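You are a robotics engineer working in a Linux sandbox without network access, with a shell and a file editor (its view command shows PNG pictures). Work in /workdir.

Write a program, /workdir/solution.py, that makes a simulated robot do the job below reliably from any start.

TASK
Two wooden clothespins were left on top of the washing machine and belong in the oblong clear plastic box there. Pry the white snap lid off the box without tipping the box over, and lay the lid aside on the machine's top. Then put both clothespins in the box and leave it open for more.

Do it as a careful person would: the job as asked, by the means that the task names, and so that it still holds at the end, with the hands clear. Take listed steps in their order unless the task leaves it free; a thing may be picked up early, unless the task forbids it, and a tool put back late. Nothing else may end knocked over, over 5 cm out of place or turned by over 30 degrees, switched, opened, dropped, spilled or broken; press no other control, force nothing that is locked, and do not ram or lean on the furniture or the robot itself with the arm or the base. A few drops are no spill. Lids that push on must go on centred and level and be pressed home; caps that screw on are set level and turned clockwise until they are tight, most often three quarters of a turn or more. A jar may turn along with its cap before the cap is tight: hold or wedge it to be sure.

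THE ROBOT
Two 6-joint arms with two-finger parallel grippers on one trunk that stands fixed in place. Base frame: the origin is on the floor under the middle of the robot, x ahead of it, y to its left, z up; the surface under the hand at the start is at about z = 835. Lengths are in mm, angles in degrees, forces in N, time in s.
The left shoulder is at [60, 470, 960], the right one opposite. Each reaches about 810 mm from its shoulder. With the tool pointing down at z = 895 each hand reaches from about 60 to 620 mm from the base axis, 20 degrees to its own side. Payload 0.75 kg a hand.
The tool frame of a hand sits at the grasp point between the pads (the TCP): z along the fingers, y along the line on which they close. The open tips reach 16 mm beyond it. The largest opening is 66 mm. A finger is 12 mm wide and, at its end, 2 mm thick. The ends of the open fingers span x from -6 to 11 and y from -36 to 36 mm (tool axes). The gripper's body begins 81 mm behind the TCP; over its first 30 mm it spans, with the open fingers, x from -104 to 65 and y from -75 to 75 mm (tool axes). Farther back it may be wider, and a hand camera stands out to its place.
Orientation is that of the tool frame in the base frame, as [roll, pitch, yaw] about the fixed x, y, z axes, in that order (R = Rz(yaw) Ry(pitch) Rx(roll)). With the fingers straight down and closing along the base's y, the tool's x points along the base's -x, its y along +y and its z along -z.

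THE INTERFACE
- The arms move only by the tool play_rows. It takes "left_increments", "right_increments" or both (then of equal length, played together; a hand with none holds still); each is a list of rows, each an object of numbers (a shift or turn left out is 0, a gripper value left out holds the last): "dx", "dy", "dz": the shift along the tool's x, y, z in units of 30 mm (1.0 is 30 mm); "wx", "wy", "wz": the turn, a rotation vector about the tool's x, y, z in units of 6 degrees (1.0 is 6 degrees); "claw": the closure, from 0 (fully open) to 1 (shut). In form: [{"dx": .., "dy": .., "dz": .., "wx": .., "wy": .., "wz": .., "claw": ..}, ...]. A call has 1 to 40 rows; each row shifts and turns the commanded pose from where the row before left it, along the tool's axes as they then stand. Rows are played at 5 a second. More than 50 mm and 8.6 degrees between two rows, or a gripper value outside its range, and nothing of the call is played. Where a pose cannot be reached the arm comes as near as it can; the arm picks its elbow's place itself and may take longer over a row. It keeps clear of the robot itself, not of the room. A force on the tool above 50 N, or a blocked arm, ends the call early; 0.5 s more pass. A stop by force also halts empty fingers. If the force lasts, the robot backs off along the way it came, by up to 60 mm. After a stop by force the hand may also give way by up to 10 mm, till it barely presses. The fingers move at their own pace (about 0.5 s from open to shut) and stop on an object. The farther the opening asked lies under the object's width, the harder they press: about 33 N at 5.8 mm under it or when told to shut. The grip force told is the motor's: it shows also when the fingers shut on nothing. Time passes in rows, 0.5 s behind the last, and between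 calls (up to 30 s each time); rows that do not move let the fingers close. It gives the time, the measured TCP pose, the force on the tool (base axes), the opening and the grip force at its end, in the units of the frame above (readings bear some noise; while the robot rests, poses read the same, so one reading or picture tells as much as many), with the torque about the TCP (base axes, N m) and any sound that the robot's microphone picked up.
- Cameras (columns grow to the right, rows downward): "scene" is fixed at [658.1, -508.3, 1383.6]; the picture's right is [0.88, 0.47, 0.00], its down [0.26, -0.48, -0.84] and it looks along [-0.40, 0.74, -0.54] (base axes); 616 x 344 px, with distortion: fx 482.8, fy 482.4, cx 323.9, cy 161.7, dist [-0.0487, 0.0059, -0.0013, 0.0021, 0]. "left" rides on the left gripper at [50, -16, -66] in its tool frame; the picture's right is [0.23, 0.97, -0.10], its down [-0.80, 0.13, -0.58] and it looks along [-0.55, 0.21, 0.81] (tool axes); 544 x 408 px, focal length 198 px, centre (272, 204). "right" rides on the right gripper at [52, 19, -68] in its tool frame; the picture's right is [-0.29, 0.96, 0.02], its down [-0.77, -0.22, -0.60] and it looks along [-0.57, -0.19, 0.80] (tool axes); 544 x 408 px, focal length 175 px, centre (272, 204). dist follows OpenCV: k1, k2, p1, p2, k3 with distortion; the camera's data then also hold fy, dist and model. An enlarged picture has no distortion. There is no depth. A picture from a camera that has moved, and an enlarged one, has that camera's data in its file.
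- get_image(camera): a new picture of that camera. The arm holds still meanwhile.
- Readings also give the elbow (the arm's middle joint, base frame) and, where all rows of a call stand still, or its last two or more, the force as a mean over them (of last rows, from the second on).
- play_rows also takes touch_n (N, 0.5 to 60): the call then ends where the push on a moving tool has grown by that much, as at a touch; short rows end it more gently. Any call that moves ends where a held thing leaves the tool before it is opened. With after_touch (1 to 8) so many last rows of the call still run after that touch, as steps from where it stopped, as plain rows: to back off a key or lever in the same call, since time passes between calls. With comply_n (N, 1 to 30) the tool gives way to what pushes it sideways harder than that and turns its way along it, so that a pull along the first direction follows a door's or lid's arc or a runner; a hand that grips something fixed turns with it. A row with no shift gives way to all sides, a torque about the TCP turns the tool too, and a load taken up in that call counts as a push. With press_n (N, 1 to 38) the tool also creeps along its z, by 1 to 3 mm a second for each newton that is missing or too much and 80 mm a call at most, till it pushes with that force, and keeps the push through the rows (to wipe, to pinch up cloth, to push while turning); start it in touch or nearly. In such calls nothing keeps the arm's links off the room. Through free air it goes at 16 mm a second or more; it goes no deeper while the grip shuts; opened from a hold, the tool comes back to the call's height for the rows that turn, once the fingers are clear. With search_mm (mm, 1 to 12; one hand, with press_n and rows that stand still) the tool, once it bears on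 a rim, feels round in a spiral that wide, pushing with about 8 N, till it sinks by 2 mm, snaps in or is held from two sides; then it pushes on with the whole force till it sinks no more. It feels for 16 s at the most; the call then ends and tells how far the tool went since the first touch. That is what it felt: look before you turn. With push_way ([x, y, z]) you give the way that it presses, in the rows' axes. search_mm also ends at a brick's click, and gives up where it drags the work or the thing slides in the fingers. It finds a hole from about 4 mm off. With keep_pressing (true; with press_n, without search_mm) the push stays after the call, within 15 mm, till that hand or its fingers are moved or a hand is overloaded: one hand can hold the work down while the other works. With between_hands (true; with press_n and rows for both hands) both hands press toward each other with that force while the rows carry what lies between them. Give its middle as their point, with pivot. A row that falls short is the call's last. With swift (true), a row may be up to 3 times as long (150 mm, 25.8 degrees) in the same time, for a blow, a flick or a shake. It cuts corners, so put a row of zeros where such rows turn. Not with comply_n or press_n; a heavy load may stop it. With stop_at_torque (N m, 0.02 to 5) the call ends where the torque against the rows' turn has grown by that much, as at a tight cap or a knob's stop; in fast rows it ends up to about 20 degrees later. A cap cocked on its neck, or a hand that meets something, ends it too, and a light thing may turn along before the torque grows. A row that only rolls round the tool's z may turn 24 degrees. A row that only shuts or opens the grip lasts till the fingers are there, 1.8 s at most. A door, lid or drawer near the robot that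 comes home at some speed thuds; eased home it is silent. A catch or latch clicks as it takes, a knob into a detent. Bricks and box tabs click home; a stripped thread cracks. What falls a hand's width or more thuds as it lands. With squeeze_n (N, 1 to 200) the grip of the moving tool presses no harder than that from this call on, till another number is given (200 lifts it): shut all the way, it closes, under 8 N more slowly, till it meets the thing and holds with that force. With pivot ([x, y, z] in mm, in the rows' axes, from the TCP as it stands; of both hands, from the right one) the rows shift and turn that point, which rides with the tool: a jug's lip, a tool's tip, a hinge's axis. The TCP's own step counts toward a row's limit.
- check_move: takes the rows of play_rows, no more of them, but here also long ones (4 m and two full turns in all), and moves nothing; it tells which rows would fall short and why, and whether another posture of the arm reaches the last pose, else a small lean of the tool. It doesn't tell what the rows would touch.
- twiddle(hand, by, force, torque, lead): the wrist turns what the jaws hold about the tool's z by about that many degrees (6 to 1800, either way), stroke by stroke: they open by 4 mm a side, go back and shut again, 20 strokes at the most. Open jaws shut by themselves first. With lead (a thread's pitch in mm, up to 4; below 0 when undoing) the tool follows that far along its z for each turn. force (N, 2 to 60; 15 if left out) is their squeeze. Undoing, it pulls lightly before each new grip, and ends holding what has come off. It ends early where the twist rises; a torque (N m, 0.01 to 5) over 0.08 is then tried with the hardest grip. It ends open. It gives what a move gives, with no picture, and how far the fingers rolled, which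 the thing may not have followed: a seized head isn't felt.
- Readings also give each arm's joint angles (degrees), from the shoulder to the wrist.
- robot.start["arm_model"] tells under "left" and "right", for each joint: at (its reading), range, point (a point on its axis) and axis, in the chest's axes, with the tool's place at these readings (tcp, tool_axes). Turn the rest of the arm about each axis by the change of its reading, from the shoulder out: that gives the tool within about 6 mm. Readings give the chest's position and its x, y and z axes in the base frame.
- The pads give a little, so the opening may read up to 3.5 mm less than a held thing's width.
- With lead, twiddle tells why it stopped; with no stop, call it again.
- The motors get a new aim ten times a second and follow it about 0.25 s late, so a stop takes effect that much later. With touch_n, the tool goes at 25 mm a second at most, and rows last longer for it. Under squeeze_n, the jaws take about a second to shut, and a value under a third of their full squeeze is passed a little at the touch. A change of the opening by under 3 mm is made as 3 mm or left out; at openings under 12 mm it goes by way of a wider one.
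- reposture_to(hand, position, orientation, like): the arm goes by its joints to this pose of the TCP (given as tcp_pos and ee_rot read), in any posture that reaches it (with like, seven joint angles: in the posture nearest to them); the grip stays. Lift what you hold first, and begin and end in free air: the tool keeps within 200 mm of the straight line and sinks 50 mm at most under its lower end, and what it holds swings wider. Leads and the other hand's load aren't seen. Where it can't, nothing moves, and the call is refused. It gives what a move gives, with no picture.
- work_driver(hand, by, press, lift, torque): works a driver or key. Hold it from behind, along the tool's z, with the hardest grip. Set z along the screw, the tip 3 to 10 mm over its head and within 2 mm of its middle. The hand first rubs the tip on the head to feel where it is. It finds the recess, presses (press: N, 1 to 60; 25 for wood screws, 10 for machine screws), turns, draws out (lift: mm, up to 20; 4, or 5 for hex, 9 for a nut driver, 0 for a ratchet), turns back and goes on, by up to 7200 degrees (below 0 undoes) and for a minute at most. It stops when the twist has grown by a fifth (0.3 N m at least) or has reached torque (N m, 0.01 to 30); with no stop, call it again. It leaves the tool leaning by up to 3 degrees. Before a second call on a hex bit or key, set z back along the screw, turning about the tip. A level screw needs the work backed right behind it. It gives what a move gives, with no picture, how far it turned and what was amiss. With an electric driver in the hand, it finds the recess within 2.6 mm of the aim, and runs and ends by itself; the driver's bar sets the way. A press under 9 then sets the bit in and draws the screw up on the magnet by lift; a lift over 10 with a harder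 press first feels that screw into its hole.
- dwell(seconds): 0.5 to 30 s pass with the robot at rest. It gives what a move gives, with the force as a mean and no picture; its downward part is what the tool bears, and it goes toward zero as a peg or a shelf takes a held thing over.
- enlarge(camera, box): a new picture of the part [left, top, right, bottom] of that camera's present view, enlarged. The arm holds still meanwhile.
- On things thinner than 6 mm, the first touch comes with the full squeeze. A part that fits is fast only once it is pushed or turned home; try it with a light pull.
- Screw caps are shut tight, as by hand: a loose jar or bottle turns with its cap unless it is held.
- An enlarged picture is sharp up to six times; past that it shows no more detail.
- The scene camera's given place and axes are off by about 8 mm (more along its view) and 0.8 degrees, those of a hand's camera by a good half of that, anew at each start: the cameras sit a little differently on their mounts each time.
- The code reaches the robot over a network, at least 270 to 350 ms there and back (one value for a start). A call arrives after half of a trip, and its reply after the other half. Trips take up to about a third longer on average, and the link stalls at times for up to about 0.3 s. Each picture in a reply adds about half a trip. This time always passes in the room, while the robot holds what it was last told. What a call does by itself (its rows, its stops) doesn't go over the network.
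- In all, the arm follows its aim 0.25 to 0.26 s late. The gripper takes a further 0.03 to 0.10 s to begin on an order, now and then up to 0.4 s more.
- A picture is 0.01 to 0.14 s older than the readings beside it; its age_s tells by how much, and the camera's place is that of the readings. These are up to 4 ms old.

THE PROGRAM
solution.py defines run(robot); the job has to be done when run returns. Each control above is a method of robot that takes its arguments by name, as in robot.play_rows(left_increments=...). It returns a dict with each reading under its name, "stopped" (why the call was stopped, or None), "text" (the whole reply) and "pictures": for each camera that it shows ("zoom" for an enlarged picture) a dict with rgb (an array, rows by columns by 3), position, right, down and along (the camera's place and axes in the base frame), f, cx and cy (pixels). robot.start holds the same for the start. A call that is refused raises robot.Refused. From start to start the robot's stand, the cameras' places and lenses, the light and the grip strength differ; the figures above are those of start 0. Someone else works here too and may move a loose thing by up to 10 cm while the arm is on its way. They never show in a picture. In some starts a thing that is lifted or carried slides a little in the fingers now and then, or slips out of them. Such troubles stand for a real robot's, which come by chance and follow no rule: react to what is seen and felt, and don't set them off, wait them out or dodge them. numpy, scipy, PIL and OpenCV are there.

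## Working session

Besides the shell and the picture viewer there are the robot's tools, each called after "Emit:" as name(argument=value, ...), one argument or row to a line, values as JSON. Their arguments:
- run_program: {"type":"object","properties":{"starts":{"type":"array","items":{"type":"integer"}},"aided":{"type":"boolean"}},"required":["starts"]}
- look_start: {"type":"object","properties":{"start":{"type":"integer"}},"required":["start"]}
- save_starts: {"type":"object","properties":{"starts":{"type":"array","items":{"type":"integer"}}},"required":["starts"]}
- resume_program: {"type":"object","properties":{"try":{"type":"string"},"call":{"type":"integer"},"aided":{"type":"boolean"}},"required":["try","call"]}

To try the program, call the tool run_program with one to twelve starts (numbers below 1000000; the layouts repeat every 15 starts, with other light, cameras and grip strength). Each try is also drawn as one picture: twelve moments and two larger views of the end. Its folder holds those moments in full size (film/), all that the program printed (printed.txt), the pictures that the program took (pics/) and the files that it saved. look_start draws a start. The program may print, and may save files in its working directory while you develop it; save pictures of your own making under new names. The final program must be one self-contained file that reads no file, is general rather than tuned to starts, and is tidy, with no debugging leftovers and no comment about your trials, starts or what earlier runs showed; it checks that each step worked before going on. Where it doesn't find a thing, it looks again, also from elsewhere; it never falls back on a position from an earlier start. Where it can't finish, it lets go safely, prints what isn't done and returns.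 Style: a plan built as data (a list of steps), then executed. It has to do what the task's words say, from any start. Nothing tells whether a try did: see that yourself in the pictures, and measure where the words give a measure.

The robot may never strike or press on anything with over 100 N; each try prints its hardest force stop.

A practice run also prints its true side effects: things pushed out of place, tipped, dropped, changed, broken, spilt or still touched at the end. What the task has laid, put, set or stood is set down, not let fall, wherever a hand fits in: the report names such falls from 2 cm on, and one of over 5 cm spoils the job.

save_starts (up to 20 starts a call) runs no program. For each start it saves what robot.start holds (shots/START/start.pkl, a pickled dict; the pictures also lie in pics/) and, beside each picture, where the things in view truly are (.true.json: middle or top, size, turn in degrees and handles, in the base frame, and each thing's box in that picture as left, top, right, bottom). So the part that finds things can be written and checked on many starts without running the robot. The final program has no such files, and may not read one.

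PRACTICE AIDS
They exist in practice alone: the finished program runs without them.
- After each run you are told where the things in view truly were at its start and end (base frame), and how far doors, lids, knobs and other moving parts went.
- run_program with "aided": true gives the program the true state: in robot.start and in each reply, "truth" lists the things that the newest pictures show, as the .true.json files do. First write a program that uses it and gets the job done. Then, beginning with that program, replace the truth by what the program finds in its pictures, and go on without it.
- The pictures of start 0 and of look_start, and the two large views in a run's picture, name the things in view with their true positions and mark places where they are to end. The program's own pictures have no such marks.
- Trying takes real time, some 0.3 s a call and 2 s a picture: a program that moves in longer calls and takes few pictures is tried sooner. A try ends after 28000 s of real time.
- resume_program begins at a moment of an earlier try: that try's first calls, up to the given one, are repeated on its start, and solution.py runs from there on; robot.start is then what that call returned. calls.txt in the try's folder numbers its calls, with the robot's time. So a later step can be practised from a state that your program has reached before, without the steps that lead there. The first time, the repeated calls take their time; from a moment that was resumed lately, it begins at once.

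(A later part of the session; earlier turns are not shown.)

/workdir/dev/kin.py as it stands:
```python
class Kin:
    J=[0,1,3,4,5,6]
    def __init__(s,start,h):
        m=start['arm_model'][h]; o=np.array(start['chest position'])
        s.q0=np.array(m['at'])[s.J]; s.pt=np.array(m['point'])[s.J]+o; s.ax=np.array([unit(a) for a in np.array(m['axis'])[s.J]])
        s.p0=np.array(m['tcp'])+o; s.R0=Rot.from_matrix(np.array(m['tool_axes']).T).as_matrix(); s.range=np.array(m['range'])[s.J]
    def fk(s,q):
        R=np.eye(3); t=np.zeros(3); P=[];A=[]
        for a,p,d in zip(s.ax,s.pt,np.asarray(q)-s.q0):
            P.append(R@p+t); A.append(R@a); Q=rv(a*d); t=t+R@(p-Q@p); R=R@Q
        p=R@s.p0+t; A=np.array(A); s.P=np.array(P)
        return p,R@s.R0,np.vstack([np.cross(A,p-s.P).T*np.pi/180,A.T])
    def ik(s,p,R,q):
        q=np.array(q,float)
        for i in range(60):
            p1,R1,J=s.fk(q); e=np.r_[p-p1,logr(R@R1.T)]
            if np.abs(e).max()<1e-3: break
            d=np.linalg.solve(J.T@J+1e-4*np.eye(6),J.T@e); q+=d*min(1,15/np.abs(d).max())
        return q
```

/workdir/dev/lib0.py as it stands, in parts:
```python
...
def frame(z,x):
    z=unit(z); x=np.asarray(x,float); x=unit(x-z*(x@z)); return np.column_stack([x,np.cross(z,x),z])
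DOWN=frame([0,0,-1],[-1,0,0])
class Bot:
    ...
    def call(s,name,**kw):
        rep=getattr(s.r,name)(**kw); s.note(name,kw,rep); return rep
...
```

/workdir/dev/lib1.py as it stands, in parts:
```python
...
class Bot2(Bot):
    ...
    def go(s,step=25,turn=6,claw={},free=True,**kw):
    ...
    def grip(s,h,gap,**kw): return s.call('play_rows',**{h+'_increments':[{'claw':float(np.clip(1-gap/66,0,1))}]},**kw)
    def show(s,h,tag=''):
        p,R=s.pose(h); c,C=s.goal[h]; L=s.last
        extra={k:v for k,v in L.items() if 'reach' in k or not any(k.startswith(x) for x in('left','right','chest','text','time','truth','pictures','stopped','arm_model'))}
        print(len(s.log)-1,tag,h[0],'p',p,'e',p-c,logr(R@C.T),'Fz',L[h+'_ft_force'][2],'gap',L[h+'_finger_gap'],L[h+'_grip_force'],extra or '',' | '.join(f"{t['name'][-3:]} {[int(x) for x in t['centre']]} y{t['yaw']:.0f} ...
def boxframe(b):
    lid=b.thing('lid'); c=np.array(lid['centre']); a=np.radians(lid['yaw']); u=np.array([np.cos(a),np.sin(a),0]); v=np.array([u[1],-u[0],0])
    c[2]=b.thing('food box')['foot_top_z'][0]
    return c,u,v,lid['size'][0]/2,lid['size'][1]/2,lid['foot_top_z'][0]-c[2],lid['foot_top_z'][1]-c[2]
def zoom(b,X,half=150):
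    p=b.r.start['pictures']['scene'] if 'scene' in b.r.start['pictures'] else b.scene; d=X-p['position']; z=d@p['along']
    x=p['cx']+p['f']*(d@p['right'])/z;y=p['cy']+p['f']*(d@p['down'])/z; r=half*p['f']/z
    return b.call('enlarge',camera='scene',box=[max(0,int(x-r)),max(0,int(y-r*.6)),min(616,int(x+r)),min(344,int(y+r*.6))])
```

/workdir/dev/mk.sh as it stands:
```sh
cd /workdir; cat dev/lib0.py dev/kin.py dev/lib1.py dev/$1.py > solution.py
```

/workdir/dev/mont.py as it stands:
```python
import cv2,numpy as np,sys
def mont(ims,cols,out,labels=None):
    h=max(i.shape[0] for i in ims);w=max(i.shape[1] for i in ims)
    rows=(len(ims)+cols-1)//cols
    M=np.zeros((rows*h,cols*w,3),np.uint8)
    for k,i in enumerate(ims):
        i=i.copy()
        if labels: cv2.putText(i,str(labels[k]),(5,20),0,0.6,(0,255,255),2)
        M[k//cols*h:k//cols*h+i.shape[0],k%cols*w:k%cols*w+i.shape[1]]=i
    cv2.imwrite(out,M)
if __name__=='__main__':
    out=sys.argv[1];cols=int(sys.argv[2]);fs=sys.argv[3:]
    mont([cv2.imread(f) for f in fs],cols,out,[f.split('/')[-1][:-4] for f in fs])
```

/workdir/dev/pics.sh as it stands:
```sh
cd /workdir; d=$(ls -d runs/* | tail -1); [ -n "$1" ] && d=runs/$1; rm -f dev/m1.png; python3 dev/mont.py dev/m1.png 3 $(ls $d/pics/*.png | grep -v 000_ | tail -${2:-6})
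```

Emit:
run_program(
  starts=[13],
  aided=true,
)

```text
start 13: the program ran to its end; ended at 26 s after 20 calls; force stops 0; side effects: none; picture: runs/005_start13/film.png
truly, at the start (base frame, mm): food box middle [461.0, -64.0, 875.0], turned 96.0 degrees; wooden clothespin middle [482.0, 112.0, 853.0], turned 96.0 degrees; wooden clothespin middle [580.0, 114.0, 853.0], turned 173.0 degrees; lid middle [461.0, -64.0, 903.0], turned 96.0 degrees; washing machine program dial middle [335.0, -53.0, 773.0], turned to -0.0 degrees (shut 0.0, open 315.0); washing machine soap drawer middle [405.0, 136.0, 766.0], slid to 0.0 (shut 0.0, open 200.0); washing machine power button middle [360.0, -206.0, 757.0], slid to -0.0 (shut 0.0, open 2.0); tumble dryer start button middle [281.0, 313.0, 757.0], slid to -0.0 (shut 0.0, open 2.0); washing machine start button middle [372.0, -311.0, 757.0], slid to -0.0 (shut 0.0, open 2.0)
truly, at the end (base frame, mm): food box middle [464.0, -40.0, 875.0], turned 93.0 degrees; wooden clothespin middle [482.0, 112.0, 853.0], turned 96.0 degrees; wooden clothespin middle [580.0, 114.0, 853.0], turned 173.0 degrees; lid middle [464.0, -40.0, 903.0], turned 93.0 degrees; washing machine power button middle [360.0, -206.0, 757.0], slid to -0.0 (shut 0.0, open 2.0); washing machine program dial middle [335.0, -53.0, 773.0], turned to -0.0 degrees (shut 0.0, open 315.0); washing machine start button middle [372.0, -311.0, 757.0], slid to -0.0 (shut 0.0, open 2.0); washing machine soap drawer middle [405.0, 136.0, 766.0], slid to 0.0 (shut 0.0, open 200.0); pillar candle middle [838.0, -12.0, 884.0], turned 115.0 degrees; green goblet middle [760.0, 206.0, 921.0], turned -96.0 degrees
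truly, parts that move: washing machine program dial turns from 0 (shut) to 315 (open) degrees: -0 at the start, -0 to -0 on the way, -0 at the end; washing machine soap drawer slides from 0 (shut) to 200 (open) mm: 0 at the start, 0 to 0 on the way, 0 at the end; washing machine power button slides from 0 (shut) to 2 (open) mm: -0 at the start, -0 to -0 on the way, -0 at the end; tumble dryer start button slides from 0 (shut) to 2 (open) mm: -0 at the start, -0 to -0 on the way, -0 at the end; washing machine start button slides from 0 (shut) to 2 (open) mm: -0 at the start, -0 to -0 on the way, -0 at the end
1  r p [ 478.2 -233.6  995. ] e [-0.6 -0.5 -1. ] [0.3 0.3 0.1] Fz 0.1 gap 45.9 0.1  box [461, -64, 875] y96 t0 | lid [461, -64, 903] y96 t0
2  r p [ 473.3 -186.1  904.3] e [-0.6  0.2 -0.7] [ 0.2  0.6 -0.1] Fz 5.3 gap 45.9 0.1  box [461, -64, 875] y96 t0 | lid [461, -64, 903] y96 t0
3  r p [ 473.5 -176.   905.9] e [0.7 0.4 0.9] [0.5 0.1 0. ] Fz 4.3 gap 45.9 0.0  box [461, -64, 875] y96 t0 | lid [461, -64, 903] y96 t0
5 10 r p [ 471.4 -155.9  904.6] e [ 0.7  0.6 -0.4] [ 0.6  0.4 -0.3] Fz 4.2 gap 45.9 0.1  box [461, -64, 875] y96 t0 | lid [461, -64, 903] y96 t0
6 5 r p [ 473.  -151.7  906.2] e [ 2.8 -0.2  1.2] [ 0.3 -0.1 -0.2] Fz -7.6 gap 45.9 0.1  box [461, -64, 875] y96 t0 | lid [461, -64, 903] y96 t0
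7 0 r p [ 469.7 -146.6  905.4] e [ 0.  -0.1  0.4] [0.1 0.1 0.1] Fz -7.5 gap 45.9 0.0  box [461, -61, 875] y96 t0 | lid [461, -61, 903] y96 t0
8 -4 r p [ 469.6 -142.   906.4] e [0.3 0.6 1.4] [ 0.4  0.1 -0.3] Fz -1.2 gap 45.9 0.1  box [460, -57, 875] y96 t0 | lid [460, -57, 903] y96 t0
9 -8 r p [ 469.5 -138.6  904.9] e [ 0.7 -0.  -0.1] [ 0.1  0.1 -0.3] Fz 4.2 gap 45.9 0.1  box [460, -53, 875] y96 t0 | lid [460, -53, 903] y96 t0
11  r p [ 469.6 -137.7  904.4] e [ 0.8  0.9 -0.6] [ 0.2  0.1 -0.3] Fz 4.7 gap 0.0 0.7  box [464, -40, 875] y93 t0 | lid [464, -40, 903] y93 t0
13  r p [ 469.6 -137.7  904.4] e [ 0.8  0.9 -0.6] [ 0.2  0.1 -0.3] Fz 4.0 gap 0.0 0.8  box [464, -40, 875] y93 t0 | lid [464, -40, 903] y93 t0
15 5 r p [ 470.1 -136.9  909.3] e [ 1.3  1.7 -0.7] [ 0.2  0.2 -0.2] Fz -8.4 gap 0.0 0.2  box [464, -40, 875] y93 t0 | lid [464, -40, 903] y93 t0
16 10 r p [ 470.2 -136.8  916.1] e [1.4 1.8 1.1] [ 0.3 -0.1 -0.2] Fz -7.4 gap 0.0 0.3  box [464, -40, 875] y93 t0 | lid [464, -40, 903] y93 t0
17 20 r p [ 469.5 -137.1  926.8] e [0.7 1.5 1.8] [ 0.3  0.  -0.1] Fz -8.2 gap 0.0 0.1  box [464, -40, 875] y93 t0 | lid [464, -40, 903] y93 t0
18 30 r p [ 468.7 -137.1  935.2] e [-0.1  1.5  0.2] [ 0.2  0.1 -0.1] Fz -8.3 gap 0.0 0.2  box [464, -40, 875] y93 t0 | lid [464, -40, 903] y93 t0
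```

```bash
cd /workdir; sh dev/pics.sh
```

```text
(no output)
```

View /workdir/dev/m1.png

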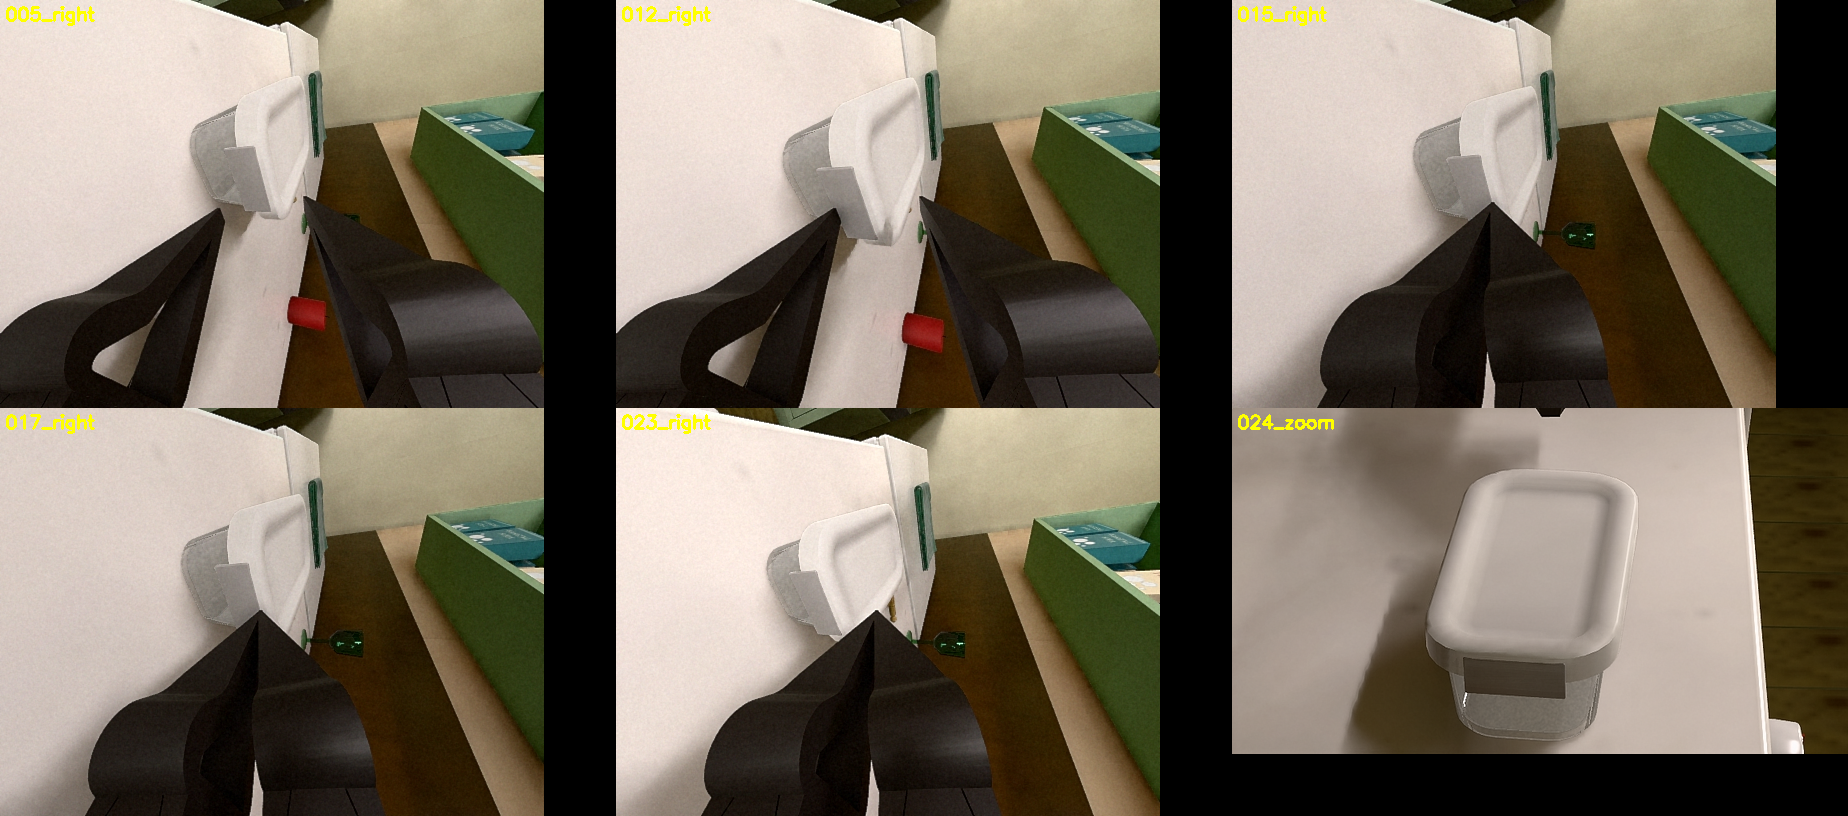

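```bash
cd /workdir; cat > dev/e4.py <<'E'
def run(robot):
    b=Bot2(robot); c,u,v,hl,hw,z1,z2=boxframe(b)
    th=np.radians(8)
    R=frame(u*np.cos(th)-Z*np.sin(th),-v)
    RL=frame(-Z-0.3*u,-u)
    b.go(right=(c-u*170+Z*150,R),left=(c+u*40+Z*150,RL),claw={'right':0.45,'left':1}); b.show('right')
    for off in (hl-6,40):
        b.go(left=(c+u*off+Z*(z2+30),RL))
        for dz in(10,0,-8,-16):
            b.go(left=(c+u*off+Z*(z2+16+dz),RL),step=5,free=False); b.show('left',dz)
        if off>50: b.go(left=(c+u*off+Z*(z2+30),RL),free=False)
    b.go(left=(c+u*40+Z*(z2+16-35),RL),step=5,free=False); b.show('left')
    g=c-u*(hl+2)+Z*(z1+8)
    b.go(right=(g-u*40,R)); b.show('right')
    for d in(20,10,5,0):
        b.go(right=(g-u*d,R),step=5,free=False); b.show('right',d)
    b.call('get_image',camera='right')
    for dz in(5,10,15,20,25,30,35,40,50):
        b.go(right=(g+Z*dz,R),step=2.5,free=False); b.show('right',dz)
        if dz in(15,25,35,50): b.call('enlarge',camera='right',box=[130,70,400,270])
    zoom(b,c+Z*40)
E
sh dev/mk.sh e4
```

```text
(no output)
```

Emit:
run_program(
  starts=[13],
  aided=true,
)

```text
start 13: the program ran to its end; ended at 43 s after 33 calls; force stops 0; side effects: food box/cap is still touched; picture: runs/006_start13/film.png
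truly, at the start (base frame, mm): food box middle [461.0, -64.0, 875.0], turned 96.0 degrees; wooden clothespin middle [482.0, 112.0, 853.0], turned 96.0 degrees; wooden clothespin middle [580.0, 114.0, 853.0], turned 173.0 degrees; lid middle [461.0, -64.0, 903.0], turned 96.0 degrees; washing machine program dial middle [335.0, -53.0, 773.0], turned to -0.0 degrees (shut 0.0, open 315.0); washing machine soap drawer middle [405.0, 136.0, 766.0], slid to 0.0 (shut 0.0, open 200.0); washing machine power button middle [360.0, -206.0, 757.0], slid to -0.0 (shut 0.0, open 2.0); tumble dryer start button middle [281.0, 313.0, 757.0], slid to -0.0 (shut 0.0, open 2.0); washing machine start button middle [372.0, -311.0, 757.0], slid to -0.0 (shut 0.0, open 2.0)
truly, at the end (base frame, mm): food box middle [464.0, -63.0, 875.0], turned 96.0 degrees; wooden clothespin middle [482.0, 112.0, 853.0], turned 96.0 degrees; wooden clothespin middle [580.0, 114.0, 853.0], turned 173.0 degrees; lid middle [464.0, -63.0, 903.0], turned 96.0 degrees; washing machine program dial middle [335.0, -53.0, 773.0], turned to -0.0 degrees (shut 0.0, open 315.0); washing machine soap drawer middle [405.0, 136.0, 766.0], slid to 0.0 (shut 0.0, open 200.0); washing machine power button middle [360.0, -206.0, 757.0], slid to -0.0 (shut 0.0, open 2.0); washing machine start button middle [372.0, -311.0, 757.0], slid to -0.0 (shut 0.0, open 2.0); pillar candle middle [838.0, -12.0, 884.0], turned 115.0 degrees; green goblet middle [760.0, 206.0, 921.0], turned -96.0 degrees
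truly, parts that move: washing machine program dial turns from 0 (shut) to 315 (open) degrees: -0 at the start, -0 to -0 on the way, -0 at the end; washing machine soap drawer slides from 0 (shut) to 200 (open) mm: 0 at the start, 0 to 0 on the way, 0 at the end; washing machine power button slides from 0 (shut) to 2 (open) mm: -0 at the start, -0 to -0 on the way, -0 at the end; tumble dryer start button slides from 0 (shut) to 2 (open) mm: -0 at the start, -0 to -0 on the way, -0 at the end; washing machine start button slides from 0 (shut) to 2 (open) mm: -0 at the start, -0 to -0 on the way, -0 at the end
 [462, -64, 903] y96 t0
11 -8 l p [454.3 -27.8 930.3] e [-2.5 -3.6 11.3] [-1.2 -0.3 -0.1] Fz 1.3 gap 0.0 21.7  box [462, -64, 875] y96 t0 | lid [462, -64, 903] y96 t0
12 -16 l p [456.2 -27.4 919.6] e [-0.6 -3.2  8.6] [-1.1 -0.2  0. ] Fz 4.7 gap 0.0 21.9  box [462, -64, 875] y96 t0 | lid [462, -64, 903] y96 t0
13  l p [458.5 -28.4 919. ] e [ 1.7 -4.2 27. ] [-2.4 -1.2  0. ] Fz 11.9 gap 0.0 22.2  box [463, -65, 875] y97 t0 | lid [463, -65, 903] y97 t0
14  r p [ 474.8 -185.9  905.3] e [0.9 0.4 2.3] [ 0.5  0.3 -0.1] Fz 7.3 gap 36.1 0.2  box [463, -65, 875] y97 t0 | lid [463, -65, 903] y97 t0
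15 20 r p [ 473.7 -166.   905.1] e [1.9 0.4 2.1] [ 0.4  0.1 -0.4] Fz 6.8 gap 36.1 0.0  box [463, -65, 875] y97 t0 | lid [463, -65, 903] y97 t0
16 10 r p [ 472.5 -156.3  905. ] e [1.8 0.2 2. ] [ 0.4  0.1 -0.4] Fz 6.8 gap 36.1 0.0  box [463, -65, 875] y97 t0 | lid [463, -65, 903] y97 t0
17 5 r p [ 472.8 -154.2  904.8] e [ 2.6 -2.7  1.8] [ 0.3  0.3 -0.6] Fz 8.2 gap 36.1 0.0  box [463, -65, 875] y97 t0 | lid [463, -65, 903] y97 t0
18 0 r p [ 475.8 -152.9  905.2] e [ 6.1 -6.4  2.2] [ 0.3  0.5 -1.2] Fz 8.2 gap 36.1 0.2  box [465, -64, 875] y98 t0 | lid [465, -64, 903] y98 t0
20 5 r p [ 476.3 -152.6  905.6] e [ 6.6 -6.1 -2.4] [-0.   0.3 -1.2] Fz -12.6 gap 36.4 1.5  box [465, -64, 875] y98 t0 | lid [465, -64, 903] y98 t0
21 10 r p [ 474.1 -152.9  905.8] e [ 4.4 -6.4 -7.2] [-0.5  0.5 -1.2] Fz -14.1 gap 36.7 1.9  box [464, -64, 875] y97 t0 | lid [464, -64, 903] y97 t0
22 15 r p [ 472.8 -152.8  907.9] e [  3.1  -6.3 -10.1] [-0.8  0.9 -1. ] Fz -15.1 gap 36.7 2.7  box [464, -64, 876] y96 t1 | lid [464, -64, 904] y96 t1
24 20 r p [ 473.  -152.6  913.7] e [ 3.3 -6.1 -9.3] [-0.8  0.9 -1. ] Fz -14.3 gap 36.7 1.7  box [464, -64, 876] y96 t1 | lid [464, -64, 904] y96 t1
25 25 r p [ 472.9 -151.6  920.1] e [ 3.2 -5.1 -7.9] [-0.7  0.8 -0.9] Fz -13.2 gap 36.7 1.8  box [464, -64, 876] y96 t0 | lid [464, -63, 903] y96 t0
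27 30 r p [ 469.2 -145.8  930.3] e [-0.5  0.7 -2.7] [-0.5  0.6 -0.2] Fz -9.1 gap 36.1 0.1  box [464, -63, 875] y96 t0 | lid [464, -63, 903] y96 t0
28 35 r p [ 469.3 -145.8  935.1] e [-0.4  0.7 -2.9] [-0.4  0.7 -0.3] Fz -8.5 gap 36.1 0.1  box [464, -63, 875] y96 t0 | lid [464, -63, 903] y96 t0
30 40 r p [ 469.2 -145.8  940.3] e [-0.5  0.7 -2.7] [-0.4  0.9 -0.4] Fz -8.8 gap 36.1 0.0  box [464, -63, 875] y96 t0 | lid [464, -63, 903] y96 t0
31 50 r p [ 470.4 -145.2  952.6] e [ 0.7  1.3 -0.4] [-0.   0.4 -0.1] Fz -7.3 gap 36.1 0.0  box [464, -63, 875] y96 t0 | lid [464, -63, 903] y96 t0
```

```bash
cd /workdir; sh dev/pics.sh
```

```text
(no output)
```

View /workdir/dev/m1.png

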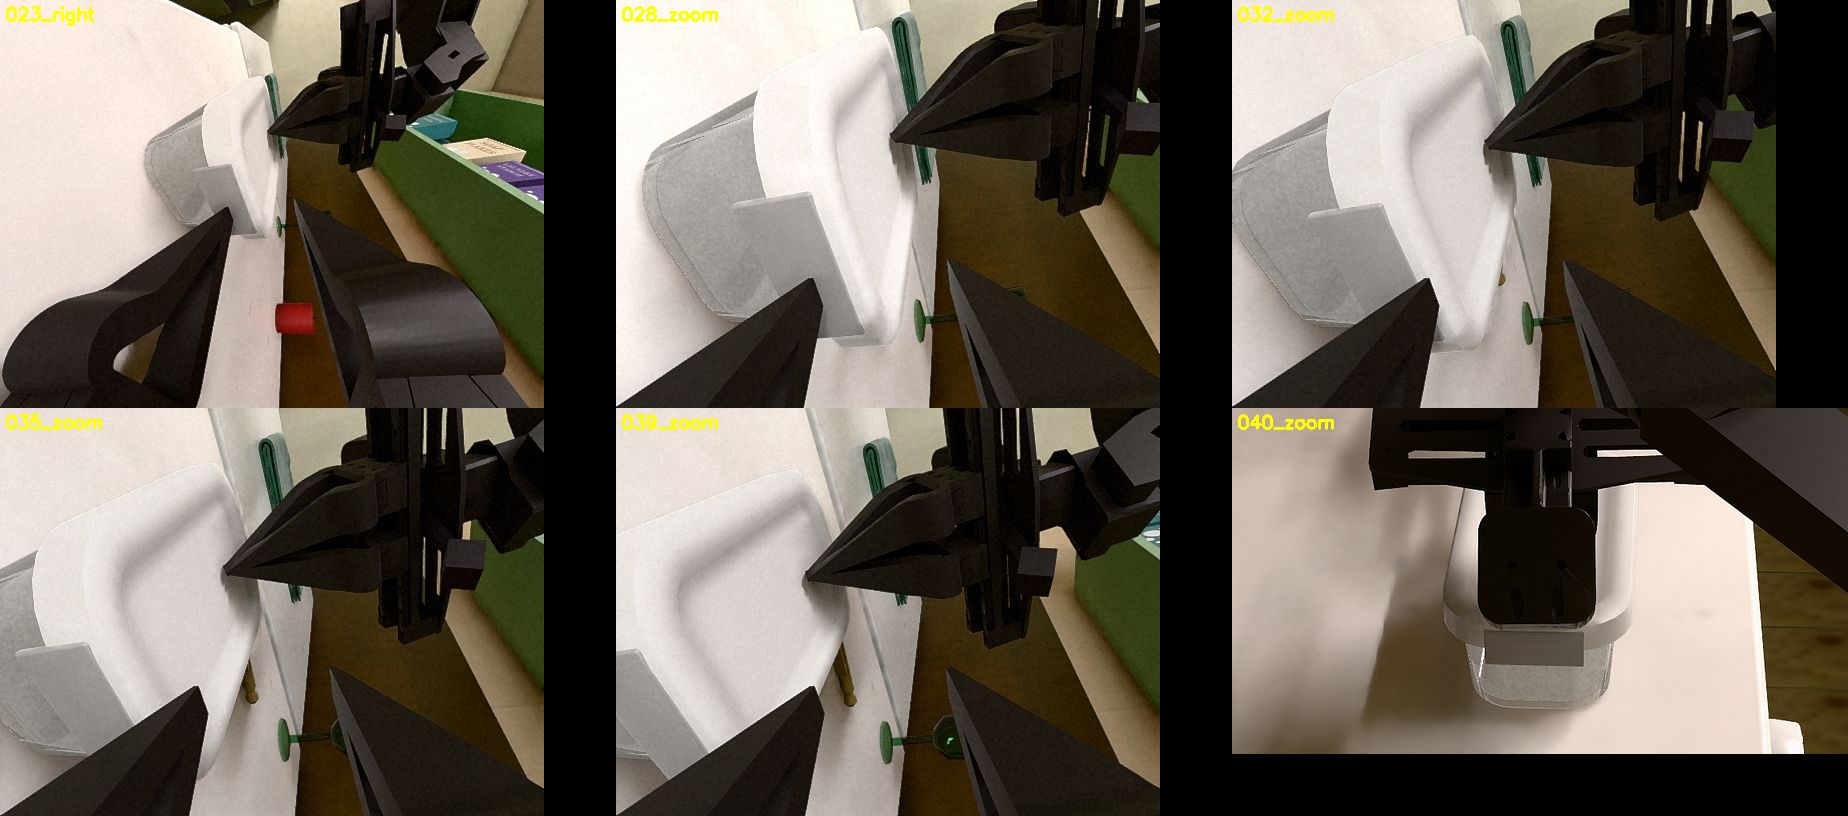

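```bash
cd /workdir; head -10 runs/006_start13/printed.txt | cut -c1-110; cat > dev/e4.py <<'E'
def run(robot):
    b=Bot2(robot); c,u,v,hl,hw,z1,z2=boxframe(b)
    th=np.radians(12)
    R=frame(u*np.cos(th)-Z*np.sin(th),-v)
    RL=frame(-Z-0.3*u,-u)
    b.go(right=(c-u*170+Z*150,R),left=(c+u*40+Z*150,RL),claw={'right':0.3,'left':1})
    b.go(left=(c+u*40+Z*(z2+30),RL))
    b.go(left=(c+u*40+Z*(z2+16-35),RL),step=5,free=False); b.show('left')
    g=c-u*(hl+2)+Z*(z1-2)-v*4
    b.go(right=(g-u*40,R)); b.show('right')
    for d in(20,10,5,0,-5):
        b.go(right=(g-u*d,R),step=5,free=False); b.show('right',d)
    g=b.goal['right'][0]
    b.call('enlarge',camera='right',box=[130,70,400,270])
    for dz in(5,10,15,20,25,30,35,40,45,50):
        b.go(right=(g+Z*dz,R),step=2.5,free=False); b.show('right',dz)
        if dz in(10,20,30,40,50): b.call('enlarge',camera='right',box=[130,70,400,270])
E
sh dev/mk.sh e4
```

```text
1  r p [ 478.6 -232.6  995.9] e [-0.2  0.5 -0.1] [ 0.1  0.6 -0.1] Fz 1.9 gap 36.1 0.2  box [461, -64, 875] y96
3 10 l p [452.7  10.6 936.7] e [-0.5  0.  -0.3] [-0.1  0.4  0.1] Fz -1.2 gap 0.0 21.5  box [461, -64, 875] y96
4 0 l p [453.1  10.1 925.7] e [-0.1 -0.5 -1.3] [-0.3  0.2  0. ] Fz 2.7 gap 0.0 22.1  box [461, -64, 875] y96 t
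5 -8 l p [453.1  10.4 919.9] e [-0.1 -0.2  0.9] [-0.4  0.1  0.1] Fz 0.1 gap 0.0 21.3  box [461, -63, 875] y97 
6 -16 l p [454.4   8.1 919.3] e [ 1.2 -2.5  8.3] [-1.4 -0.1  0.2] Fz 15.9 gap 0.0 21.8  box [462, -65, 875] y9
9 10 l p [452.  -18.7 936.3] e [-4.8  5.5 -0.7] [-0.3 -0.3  0.1] Fz 5.8 gap 0.0 21.9  box [462, -64, 875] y96 
10 0 l p [451.8 -20.7 924.4] e [-5.   3.5 -2.6] [0.  0.5 0.2] Fz -2.5 gap 0.0 22.5  box [462, -64, 875] y96 t0
11 -8 l p [454.3 -27.8 930.3] e [-2.5 -3.6 11.3] [-1.2 -0.3 -0.1] Fz 1.3 gap 0.0 21.7  box [462, -64, 875] y96
12 -16 l p [456.2 -27.4 919.6] e [-0.6 -3.2  8.6] [-1.1 -0.2  0. ] Fz 4.7 gap 0.0 21.9  box [462, -64, 875] y9
13  l p [458.5 -28.4 919. ] e [ 1.7 -4.2 27. ] [-2.4 -1.2  0. ] Fz 11.9 gap 0.0 22.2  box [463, -65, 875] y97 
```

Emit:
run_program(
  starts=[13],
  aided=true,
)

```text
start 13: the program ran to its end; ended at 34 s after 25 calls; force stops 0; side effects: food box was pushed out of place; food box is still touched; food box/cap is still touched; picture: runs/007_start13/film.png
truly, at the start (base frame, mm): food box middle [461.0, -64.0, 875.0], turned 96.0 degrees; wooden clothespin middle [482.0, 112.0, 853.0], turned 96.0 degrees; wooden clothespin middle [580.0, 114.0, 853.0], turned 173.0 degrees; lid middle [461.0, -64.0, 903.0], turned 96.0 degrees; washing machine program dial middle [335.0, -53.0, 773.0], turned to -0.0 degrees (shut 0.0, open 315.0); washing machine soap drawer middle [405.0, 136.0, 766.0], slid to 0.0 (shut 0.0, open 200.0); washing machine power button middle [360.0, -206.0, 757.0], slid to -0.0 (shut 0.0, open 2.0); tumble dryer start button middle [281.0, 313.0, 757.0], slid to -0.0 (shut 0.0, open 2.0); washing machine start button middle [372.0, -311.0, 757.0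], slid to -0.0 (shut 0.0, open 2.0)
truly, at the end (base frame, mm): food box middle [463.0, -70.0, 888.0], turned 92.0 degrees; wooden clothespin middle [482.0, 112.0, 853.0], turned 96.0 degrees; wooden clothespin middle [580.0, 114.0, 853.0], turned 173.0 degrees; lid middle [462.0, -65.0, 915.0], turned 92.0 degrees; washing machine program dial middle [335.0, -53.0, 773.0], turned to -0.0 degrees (shut 0.0, open 315.0); washing machine power button middle [360.0, -206.0, 757.0], slid to -0.0 (shut 0.0, open 2.0); washing machine soap drawer middle [405.0, 136.0, 766.0], slid to 0.0 (shut 0.0, open 200.0); washing machine start button middle [372.0, -311.0, 757.0], slid to -0.0 (shut 0.0, open 2.0); pillar candle middle [838.0, -12.0, 884.0], turned 115.0 degrees; green goblet middle [760.0, 206.0, 921.0], turned -96.0 degrees
truly, parts that move: washing machine program dial turns from 0 (shut) to 315 (open) degrees: -0 at the start, -0 to -0 on the way, -0 at the end; washing machine soap drawer slides from 0 (shut) to 200 (open) mm: 0 at the start, 0 to 0 on the way, 0 at the end; washing machine power button slides from 0 (shut) to 2 (open) mm: -0 at the start, -0 to -0 on the way, -0 at the end; tumble dryer start button slides from 0 (shut) to 2 (open) mm: -0 at the start, -0 to -0 on the way, -0 at the end; washing machine start button slides from 0 (shut) to 2 (open) mm: -0 at the start, -0 to -0 on the way, -0 at the end
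-28.6 919. ] e [ 2.8 -4.4 27. ] [-2.6 -1.2  0.1] Fz 20.8 gap 0.0 21.5  box [462, -66, 875] y97 t0 | lid [462, -66, 903] y97 t0
4  r p [ 471.8 -187.9  900.1] e [ 1.9 -1.2  7.1] [ 0.9  0.5 -0.6] Fz 15.1 gap 45.9 0.0  box [462, -66, 875] y97 t0 | lid [462, -66, 903] y97 t0
5 20 r p [ 475.4 -171.8  900.1] e [ 7.6 -4.9  7.1] [ 1.  -0.  -1.1] Fz 12.7 gap 45.9 0.1  box [462, -66, 875] y97 t0 | lid [462, -66, 903] y97 t0
6 10 r p [ 474.9 -162.4  900.1] e [ 8.2 -5.5  7.1] [ 1.  -0.1 -1.2] Fz 10.2 gap 45.9 0.1  box [462, -66, 875] y97 t0 | lid [462, -66, 903] y97 t0
7 5 r p [ 474.8 -156.8  900.2] e [ 8.6 -4.9  7.2] [ 1.  -0.  -1.2] Fz 12.4 gap 45.9 0.1  box [462, -66, 875] y97 t0 | lid [462, -66, 903] y97 t0
8 0 r p [ 474.9 -153.2  900. ] e [ 9.2 -6.2  7. ] [ 1.  -0.1 -1.3] Fz 13.0 gap 46.2 0.1  box [462, -66, 875] y97 t0 | lid [462, -66, 903] y97 t0
9 -5 r p [ 475.3 -150.8  899.9] e [10.1 -8.8  6.9] [ 0.8  0.1 -1.5] Fz 15.7 gap 46.5 0.6  box [462, -66, 875] y97 t0 | lid [462, -66, 903] y97 t0
11 5 r p [ 471.3 -144.3  899.2] e [ 6.1 -2.3  1.2] [ 0.2 -0.5 -0.7] Fz -9.8 gap 46.2 0.8  box [462, -66, 875] y96 t0 | lid [462, -66, 903] y96 t0
12 10 r p [ 469.1 -144.9  899.1] e [ 3.9 -2.9 -3.9] [-0.1  0.3 -0.9] Fz -11.8 gap 46.2 0.7  box [461, -67, 875] y96 t0 | lid [461, -67, 903] y96 t0
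14 15 r p [ 467.1 -145.   899.5] e [ 1.9 -3.  -8.5] [-0.5  0.7 -0.7] Fz -13.3 gap 46.5 1.6  box [461, -67, 875] y95 t0 | lid [461, -67, 903] y95 t0
15 20 r p [ 465.8 -145.4  899.8] e [  0.6  -3.4 -13.2] [-0.8  1.  -0.6] Fz -18.2 gap 47.0 3.2  box [460, -67, 875] y94 t0 | lid [460, -67, 903] y94 t0
17 25 r p [ 464.4 -145.8  903. ] e [ -0.8  -3.8 -15. ] [-1.   1.2 -0.5] Fz -19.0 gap 47.3 3.6  box [460, -68, 877] y93 t1 | lid [460, -67, 904] y93 t1
18 30 r p [ 464.6 -145.7  906.8] e [ -0.6  -3.7 -16.2] [-1.1  1.4 -0.6] Fz -17.7 gap 47.3 3.8  box [460, -68, 879] y93 t3 | lid [460, -67, 906] y93 t3
20 35 r p [ 464.6 -145.8  912.4] e [ -0.6  -3.8 -15.6] [-1.3  1.5 -0.6] Fz -18.8 gap 47.3 3.7  box [461, -69, 881] y92 t5 | lid [460, -66, 909] y92 t5
21 40 r p [ 464.8 -145.7  915.1] e [ -0.4  -3.7 -17.9] [-1.3  1.5 -0.6] Fz -18.2 gap 47.3 3.9  box [461, -69, 882] y92 t6 | lid [461, -66, 910] y92 t6
23 45 r p [ 465.3 -145.8  921.6] e [  0.1  -3.8 -16.4] [-1.2  1.3 -0.4] Fz -16.9 gap 47.3 3.7  box [462, -70, 885] y92 t9 | lid [461, -66, 913] y92 t9
24 50 r p [ 466.3 -145.3  927.9] e [  1.1  -3.3 -15.1] [-1.2  1.3 -0.3] Fz -17.8 gap 47.3 4.0  box [463, -70, 888] y92 t11 | lid [462, -65, 915] y92 t11
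```

```bash
cd /workdir; sh dev/pics.sh
```

```text
(no output)
```

View /workdir/dev/m1.png

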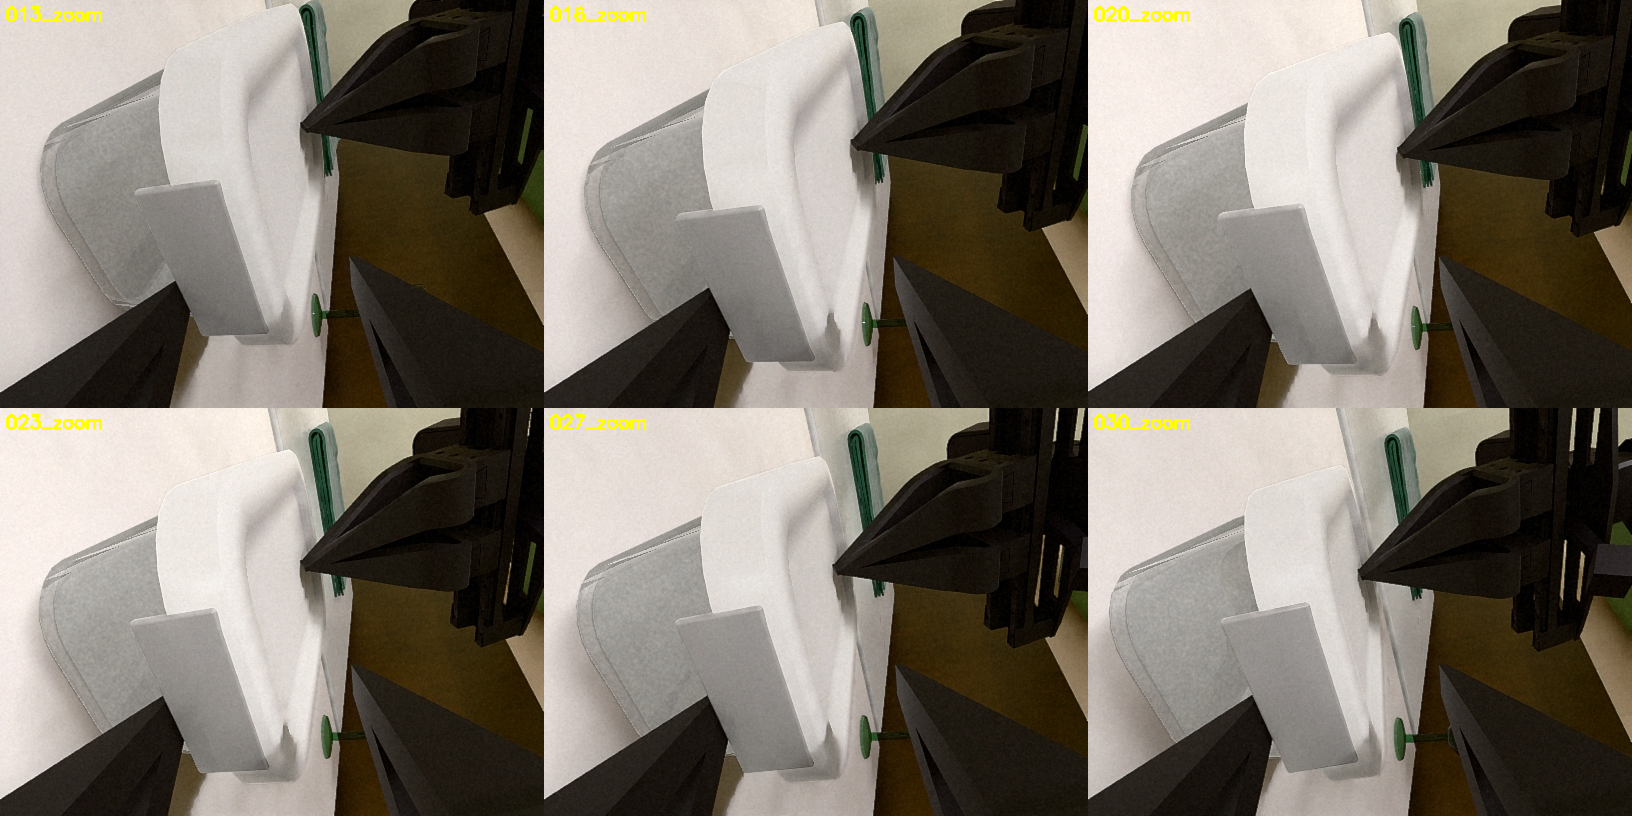

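```bash
cd /workdir; cat > dev/e4.py <<'E'
def run(robot):
    b=Bot2(robot); c,u,v,hl,hw,z1,z2=boxframe(b)
    th=np.radians(17)
    R=frame(u*np.cos(th)-Z*np.sin(th),-v)
    RL=frame(-Z-0.3*u,-u)
    b.go(right=(c-u*170+Z*150,R),left=(c+u*40+Z*150,RL),claw={'right':0.3,'left':1})
    b.go(left=(c-u*10+Z*(z2+30),RL))
    b.go(left=(c-u*10+Z*(z2+16-45),RL),step=5,free=False); b.show('left')
    g=c-u*(hl+2)+Z*(z1+3)-v*4
    b.go(right=(g-u*40,R))
    for d in(10,0,-6):
        b.go(right=(g-u*d,R),step=5,free=False); b.show('right',d)
    g=b.goal['right'][0]
    for dz in(10,20,25,30,35,40,45,50,55,60):
        b.go(right=(g+Z*dz,R),step=2.5,free=False); b.show('right',dz)
        if dz in(20,40,60): b.call('enlarge',camera='right',box=[130,70,400,270])
    b.show('left')
E
sh dev/mk.sh e4
```

```text
(no output)
```

Emit:
run_program(
  starts=[13],
  aided=true,
)

```text
start 13: the program ran to its end; ended at 32 s after 20 calls; force stops 0; side effects: food box is still touched; food box/cap is still touched; picture: runs/008_start13/film.png
truly, at the start (base frame, mm): food box middle [461.0, -64.0, 875.0], turned 96.0 degrees; wooden clothespin middle [482.0, 112.0, 853.0], turned 96.0 degrees; wooden clothespin middle [580.0, 114.0, 853.0], turned 173.0 degrees; lid middle [461.0, -64.0, 903.0], turned 96.0 degrees; washing machine program dial middle [335.0, -53.0, 773.0], turned to -0.0 degrees (shut 0.0, open 315.0); washing machine soap drawer middle [405.0, 136.0, 766.0], slid to 0.0 (shut 0.0, open 200.0); washing machine power button middle [360.0, -206.0, 757.0], slid to -0.0 (shut 0.0, open 2.0); tumble dryer start button middle [281.0, 313.0, 757.0], slid to -0.0 (shut 0.0, open 2.0); washing machine start button middle [372.0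, -311.0, 757.0], slid to -0.0 (shut 0.0, open 2.0)
truly, at the end (base frame, mm): food box middle [470.0, -80.0, 875.0], turned 96.0 degrees; wooden clothespin middle [482.0, 112.0, 853.0], turned 96.0 degrees; wooden clothespin middle [580.0, 114.0, 853.0], turned 173.0 degrees; lid middle [470.0, -80.0, 903.0], turned 96.0 degrees; washing machine program dial middle [335.0, -53.0, 773.0], turned to -0.0 degrees (shut 0.0, open 315.0); washing machine power button middle [360.0, -206.0, 757.0], slid to -0.0 (shut 0.0, open 2.0); washing machine start button middle [372.0, -311.0, 757.0], slid to -0.0 (shut 0.0, open 2.0); washing machine soap drawer middle [405.0, 136.0, 766.0], slid to 0.0 (shut 0.0, open 200.0); pillar candle middle [838.0, -12.0, 884.0], turned 115.0 degrees; green goblet middle [760.0, 206.0, 921.0], turned -96.0 degrees
truly, parts that move: washing machine program dial turns from 0 (shut) to 315 (open) degrees: -0 at the start, -0 to -0 on the way, -0 at the end; washing machine soap drawer slides from 0 (shut) to 200 (open) mm: 0 at the start, 0 to 0 on the way, 0 at the end; washing machine power button slides from 0 (shut) to 2 (open) mm: -0 at the start, -0 to -0 on the way, -0 at the end; tumble dryer start button slides from 0 (shut) to 2 (open) mm: -0 at the start, -0 to -0 on the way, -0 at the end; washing machine start button slides from 0 (shut) to 2 (open) mm: -0 at the start, -0 to -0 on the way, -0 at the end
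3  l p [445.4 -57.8 919.1] e [-16.6  16.1  37.1] [-4.3 -2.8 -0.2] Fz 19.7 gap 0.0 21.5  box [468, -81, 875] y96 t0 | lid [468, -81, 903] y96 t0
5 10 r p [ 468.3 -158.5  897.7] e [ 1.6 -1.6 -0.3] [ 0.1  0.5 -0.4] Fz 5.5 gap 45.9 0.1  box [468, -81, 875] y96 t0 | lid [468, -81, 903] y96 t0
6 0 r p [ 472.7 -156.5  897.9] e [ 7.  -9.5 -0.1] [-0.   0.4 -1.4] Fz 6.6 gap 46.2 0.4  box [470, -79, 875] y98 t0 | lid [470, -79, 903] y98 t0
7 -6 r p [ 476.7 -154.9  897.9] e [ 11.6 -13.9  -0.1] [-0.   0.2 -2.2] Fz 8.2 gap 46.2 0.1  box [472, -78, 875] y100 t0 | lid [472, -78, 903] y100 t0
8 10 r p [ 475.8 -154.6  898.9] e [ 10.7 -13.6  -9.1] [-0.8 -0.1 -1.7] Fz -14.7 gap 47.3 3.3  box [472, -78, 875] y99 t0 | lid [472, -78, 903] y99 t0
9 20 r p [ 473.7 -155.   900.6] e [  8.6 -14.  -17.4] [-1.4  0.5 -1.3] Fz -21.1 gap 47.9 6.0  box [471, -78, 875] y98 t0 | lid [471, -78, 903] y98 t0
11 25 r p [ 473.2 -155.1  900.7] e [  8.1 -14.1 -22.3] [-1.7  1.  -1.3] Fz -24.2 gap 48.2 6.3  box [471, -79, 875] y98 t0 | lid [471, -79, 903] y98 t0
12 30 r p [ 472.9 -155.1  900.4] e [  7.8 -14.1 -27.6] [-1.8  1.5 -1.4] Fz -27.5 gap 47.9 5.7  box [471, -79, 875] y98 t0 | lid [471, -79, 903] y98 t0
13 35 r p [ 472.7 -155.2  900.3] e [  7.6 -14.2 -32.7] [-2.   2.1 -1.6] Fz -29.6 gap 47.6 4.7  box [471, -79, 875] y98 t0 | lid [471, -79, 903] y98 t0
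14 40 r p [ 472.5 -155.3  900.1] e [  7.4 -14.3 -37.9] [-2.3  2.9 -1.6] Fz -33.2 gap 47.6 4.3  box [471, -79, 875] y97 t0 | lid [471, -79, 903] y97 t0
16 45 r p [ 472.5 -155.4  900.1] e [  7.4 -14.4 -42.9] [-2.4  3.4 -1.6] Fz -37.3 gap 47.6 5.1  box [471, -79, 875] y97 t0 | lid [471, -79, 903] y97 t0
STOPPED stopped in row 2 (right hand): the arm was blocked (hand on something outside); the commanded pose is now the measured one
17 50 r p [ 471.7 -156.2  899.7] e [  6.6 -15.2 -48.3] [-2.5  3.6 -1.5] Fz 0.4 gap 46.5 1.4 {'stops so far': 1} box [471, -79, 875] y97 t0 | lid [471, -79, 903] y97 t0
18 55 r p [ 471.5 -156.3  899.4] e [  6.4 -15.3 -53.6] [-2.7  3.9 -1.6] Fz -3.9 gap 46.5 1.6 {'stops so far': 1} box [471, -80, 875] y97 t0 | lid [471, -80, 903] y97 t0
19 60 r p [ 471.4 -156.4  899. ] e [  6.3 -15.4 -59. ] [-2.9  4.6 -1.8] Fz -7.1 gap 46.2 1.1 {'stops so far': 1} box [470, -80, 875] y96 t0 | lid [470, -80, 903] y96 t0
20  l p [447.8 -56.9 919.1] e [-14.2  17.   37.1] [-4.5 -2.8  0.2] Fz 1.8 gap 0.0 21.8 {'stops so far': 1} box [470, -80, 875] y96 t0 | lid [470, -80, 903] y96 t0
```

```bash
cd /workdir; cat > dev/e5.py <<'E'
def run(robot):
    b=Bot2(robot); c,u,v,hl,hw,z1,z2=boxframe(b)
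    th=np.radians(40); d=-u*np.cos(th)-Z*np.sin(th)
    RL=frame(d,-Z)
    b.go(left=(c+u*150+Z*150,RL),right=(np.array([330,-250,1080.]),DOWN))
    g=c+u*hl+Z*12-d*16
    b.go(left=(g+u*20+Z*30,RL)); b.show('left')
    b.go(left=(g+u*10,RL),step=8); b.show('left')
    b.call('get_image',camera='left')
    for s in(0,5,10,15,20,25,30,35):
        b.go(left=(g-u*s,RL),step=2.5,free=False); b.show('left',s)
        if s in(15,35): b.call('enlarge',camera='left',box=[130,100,400,300])
    b.grip('left',0); b.show('left')
    b.call('enlarge',camera='left',box=[130,100,400,300])
    b.call('get_image',camera='right')
    b.go(left=(g-u*s+Z*15,RL),step=2.5,free=False); b.show('left',s)
    zoom(b,c+Z*40+u*80)
E
sh dev/mk.sh e5
```

```text
(no output)
```

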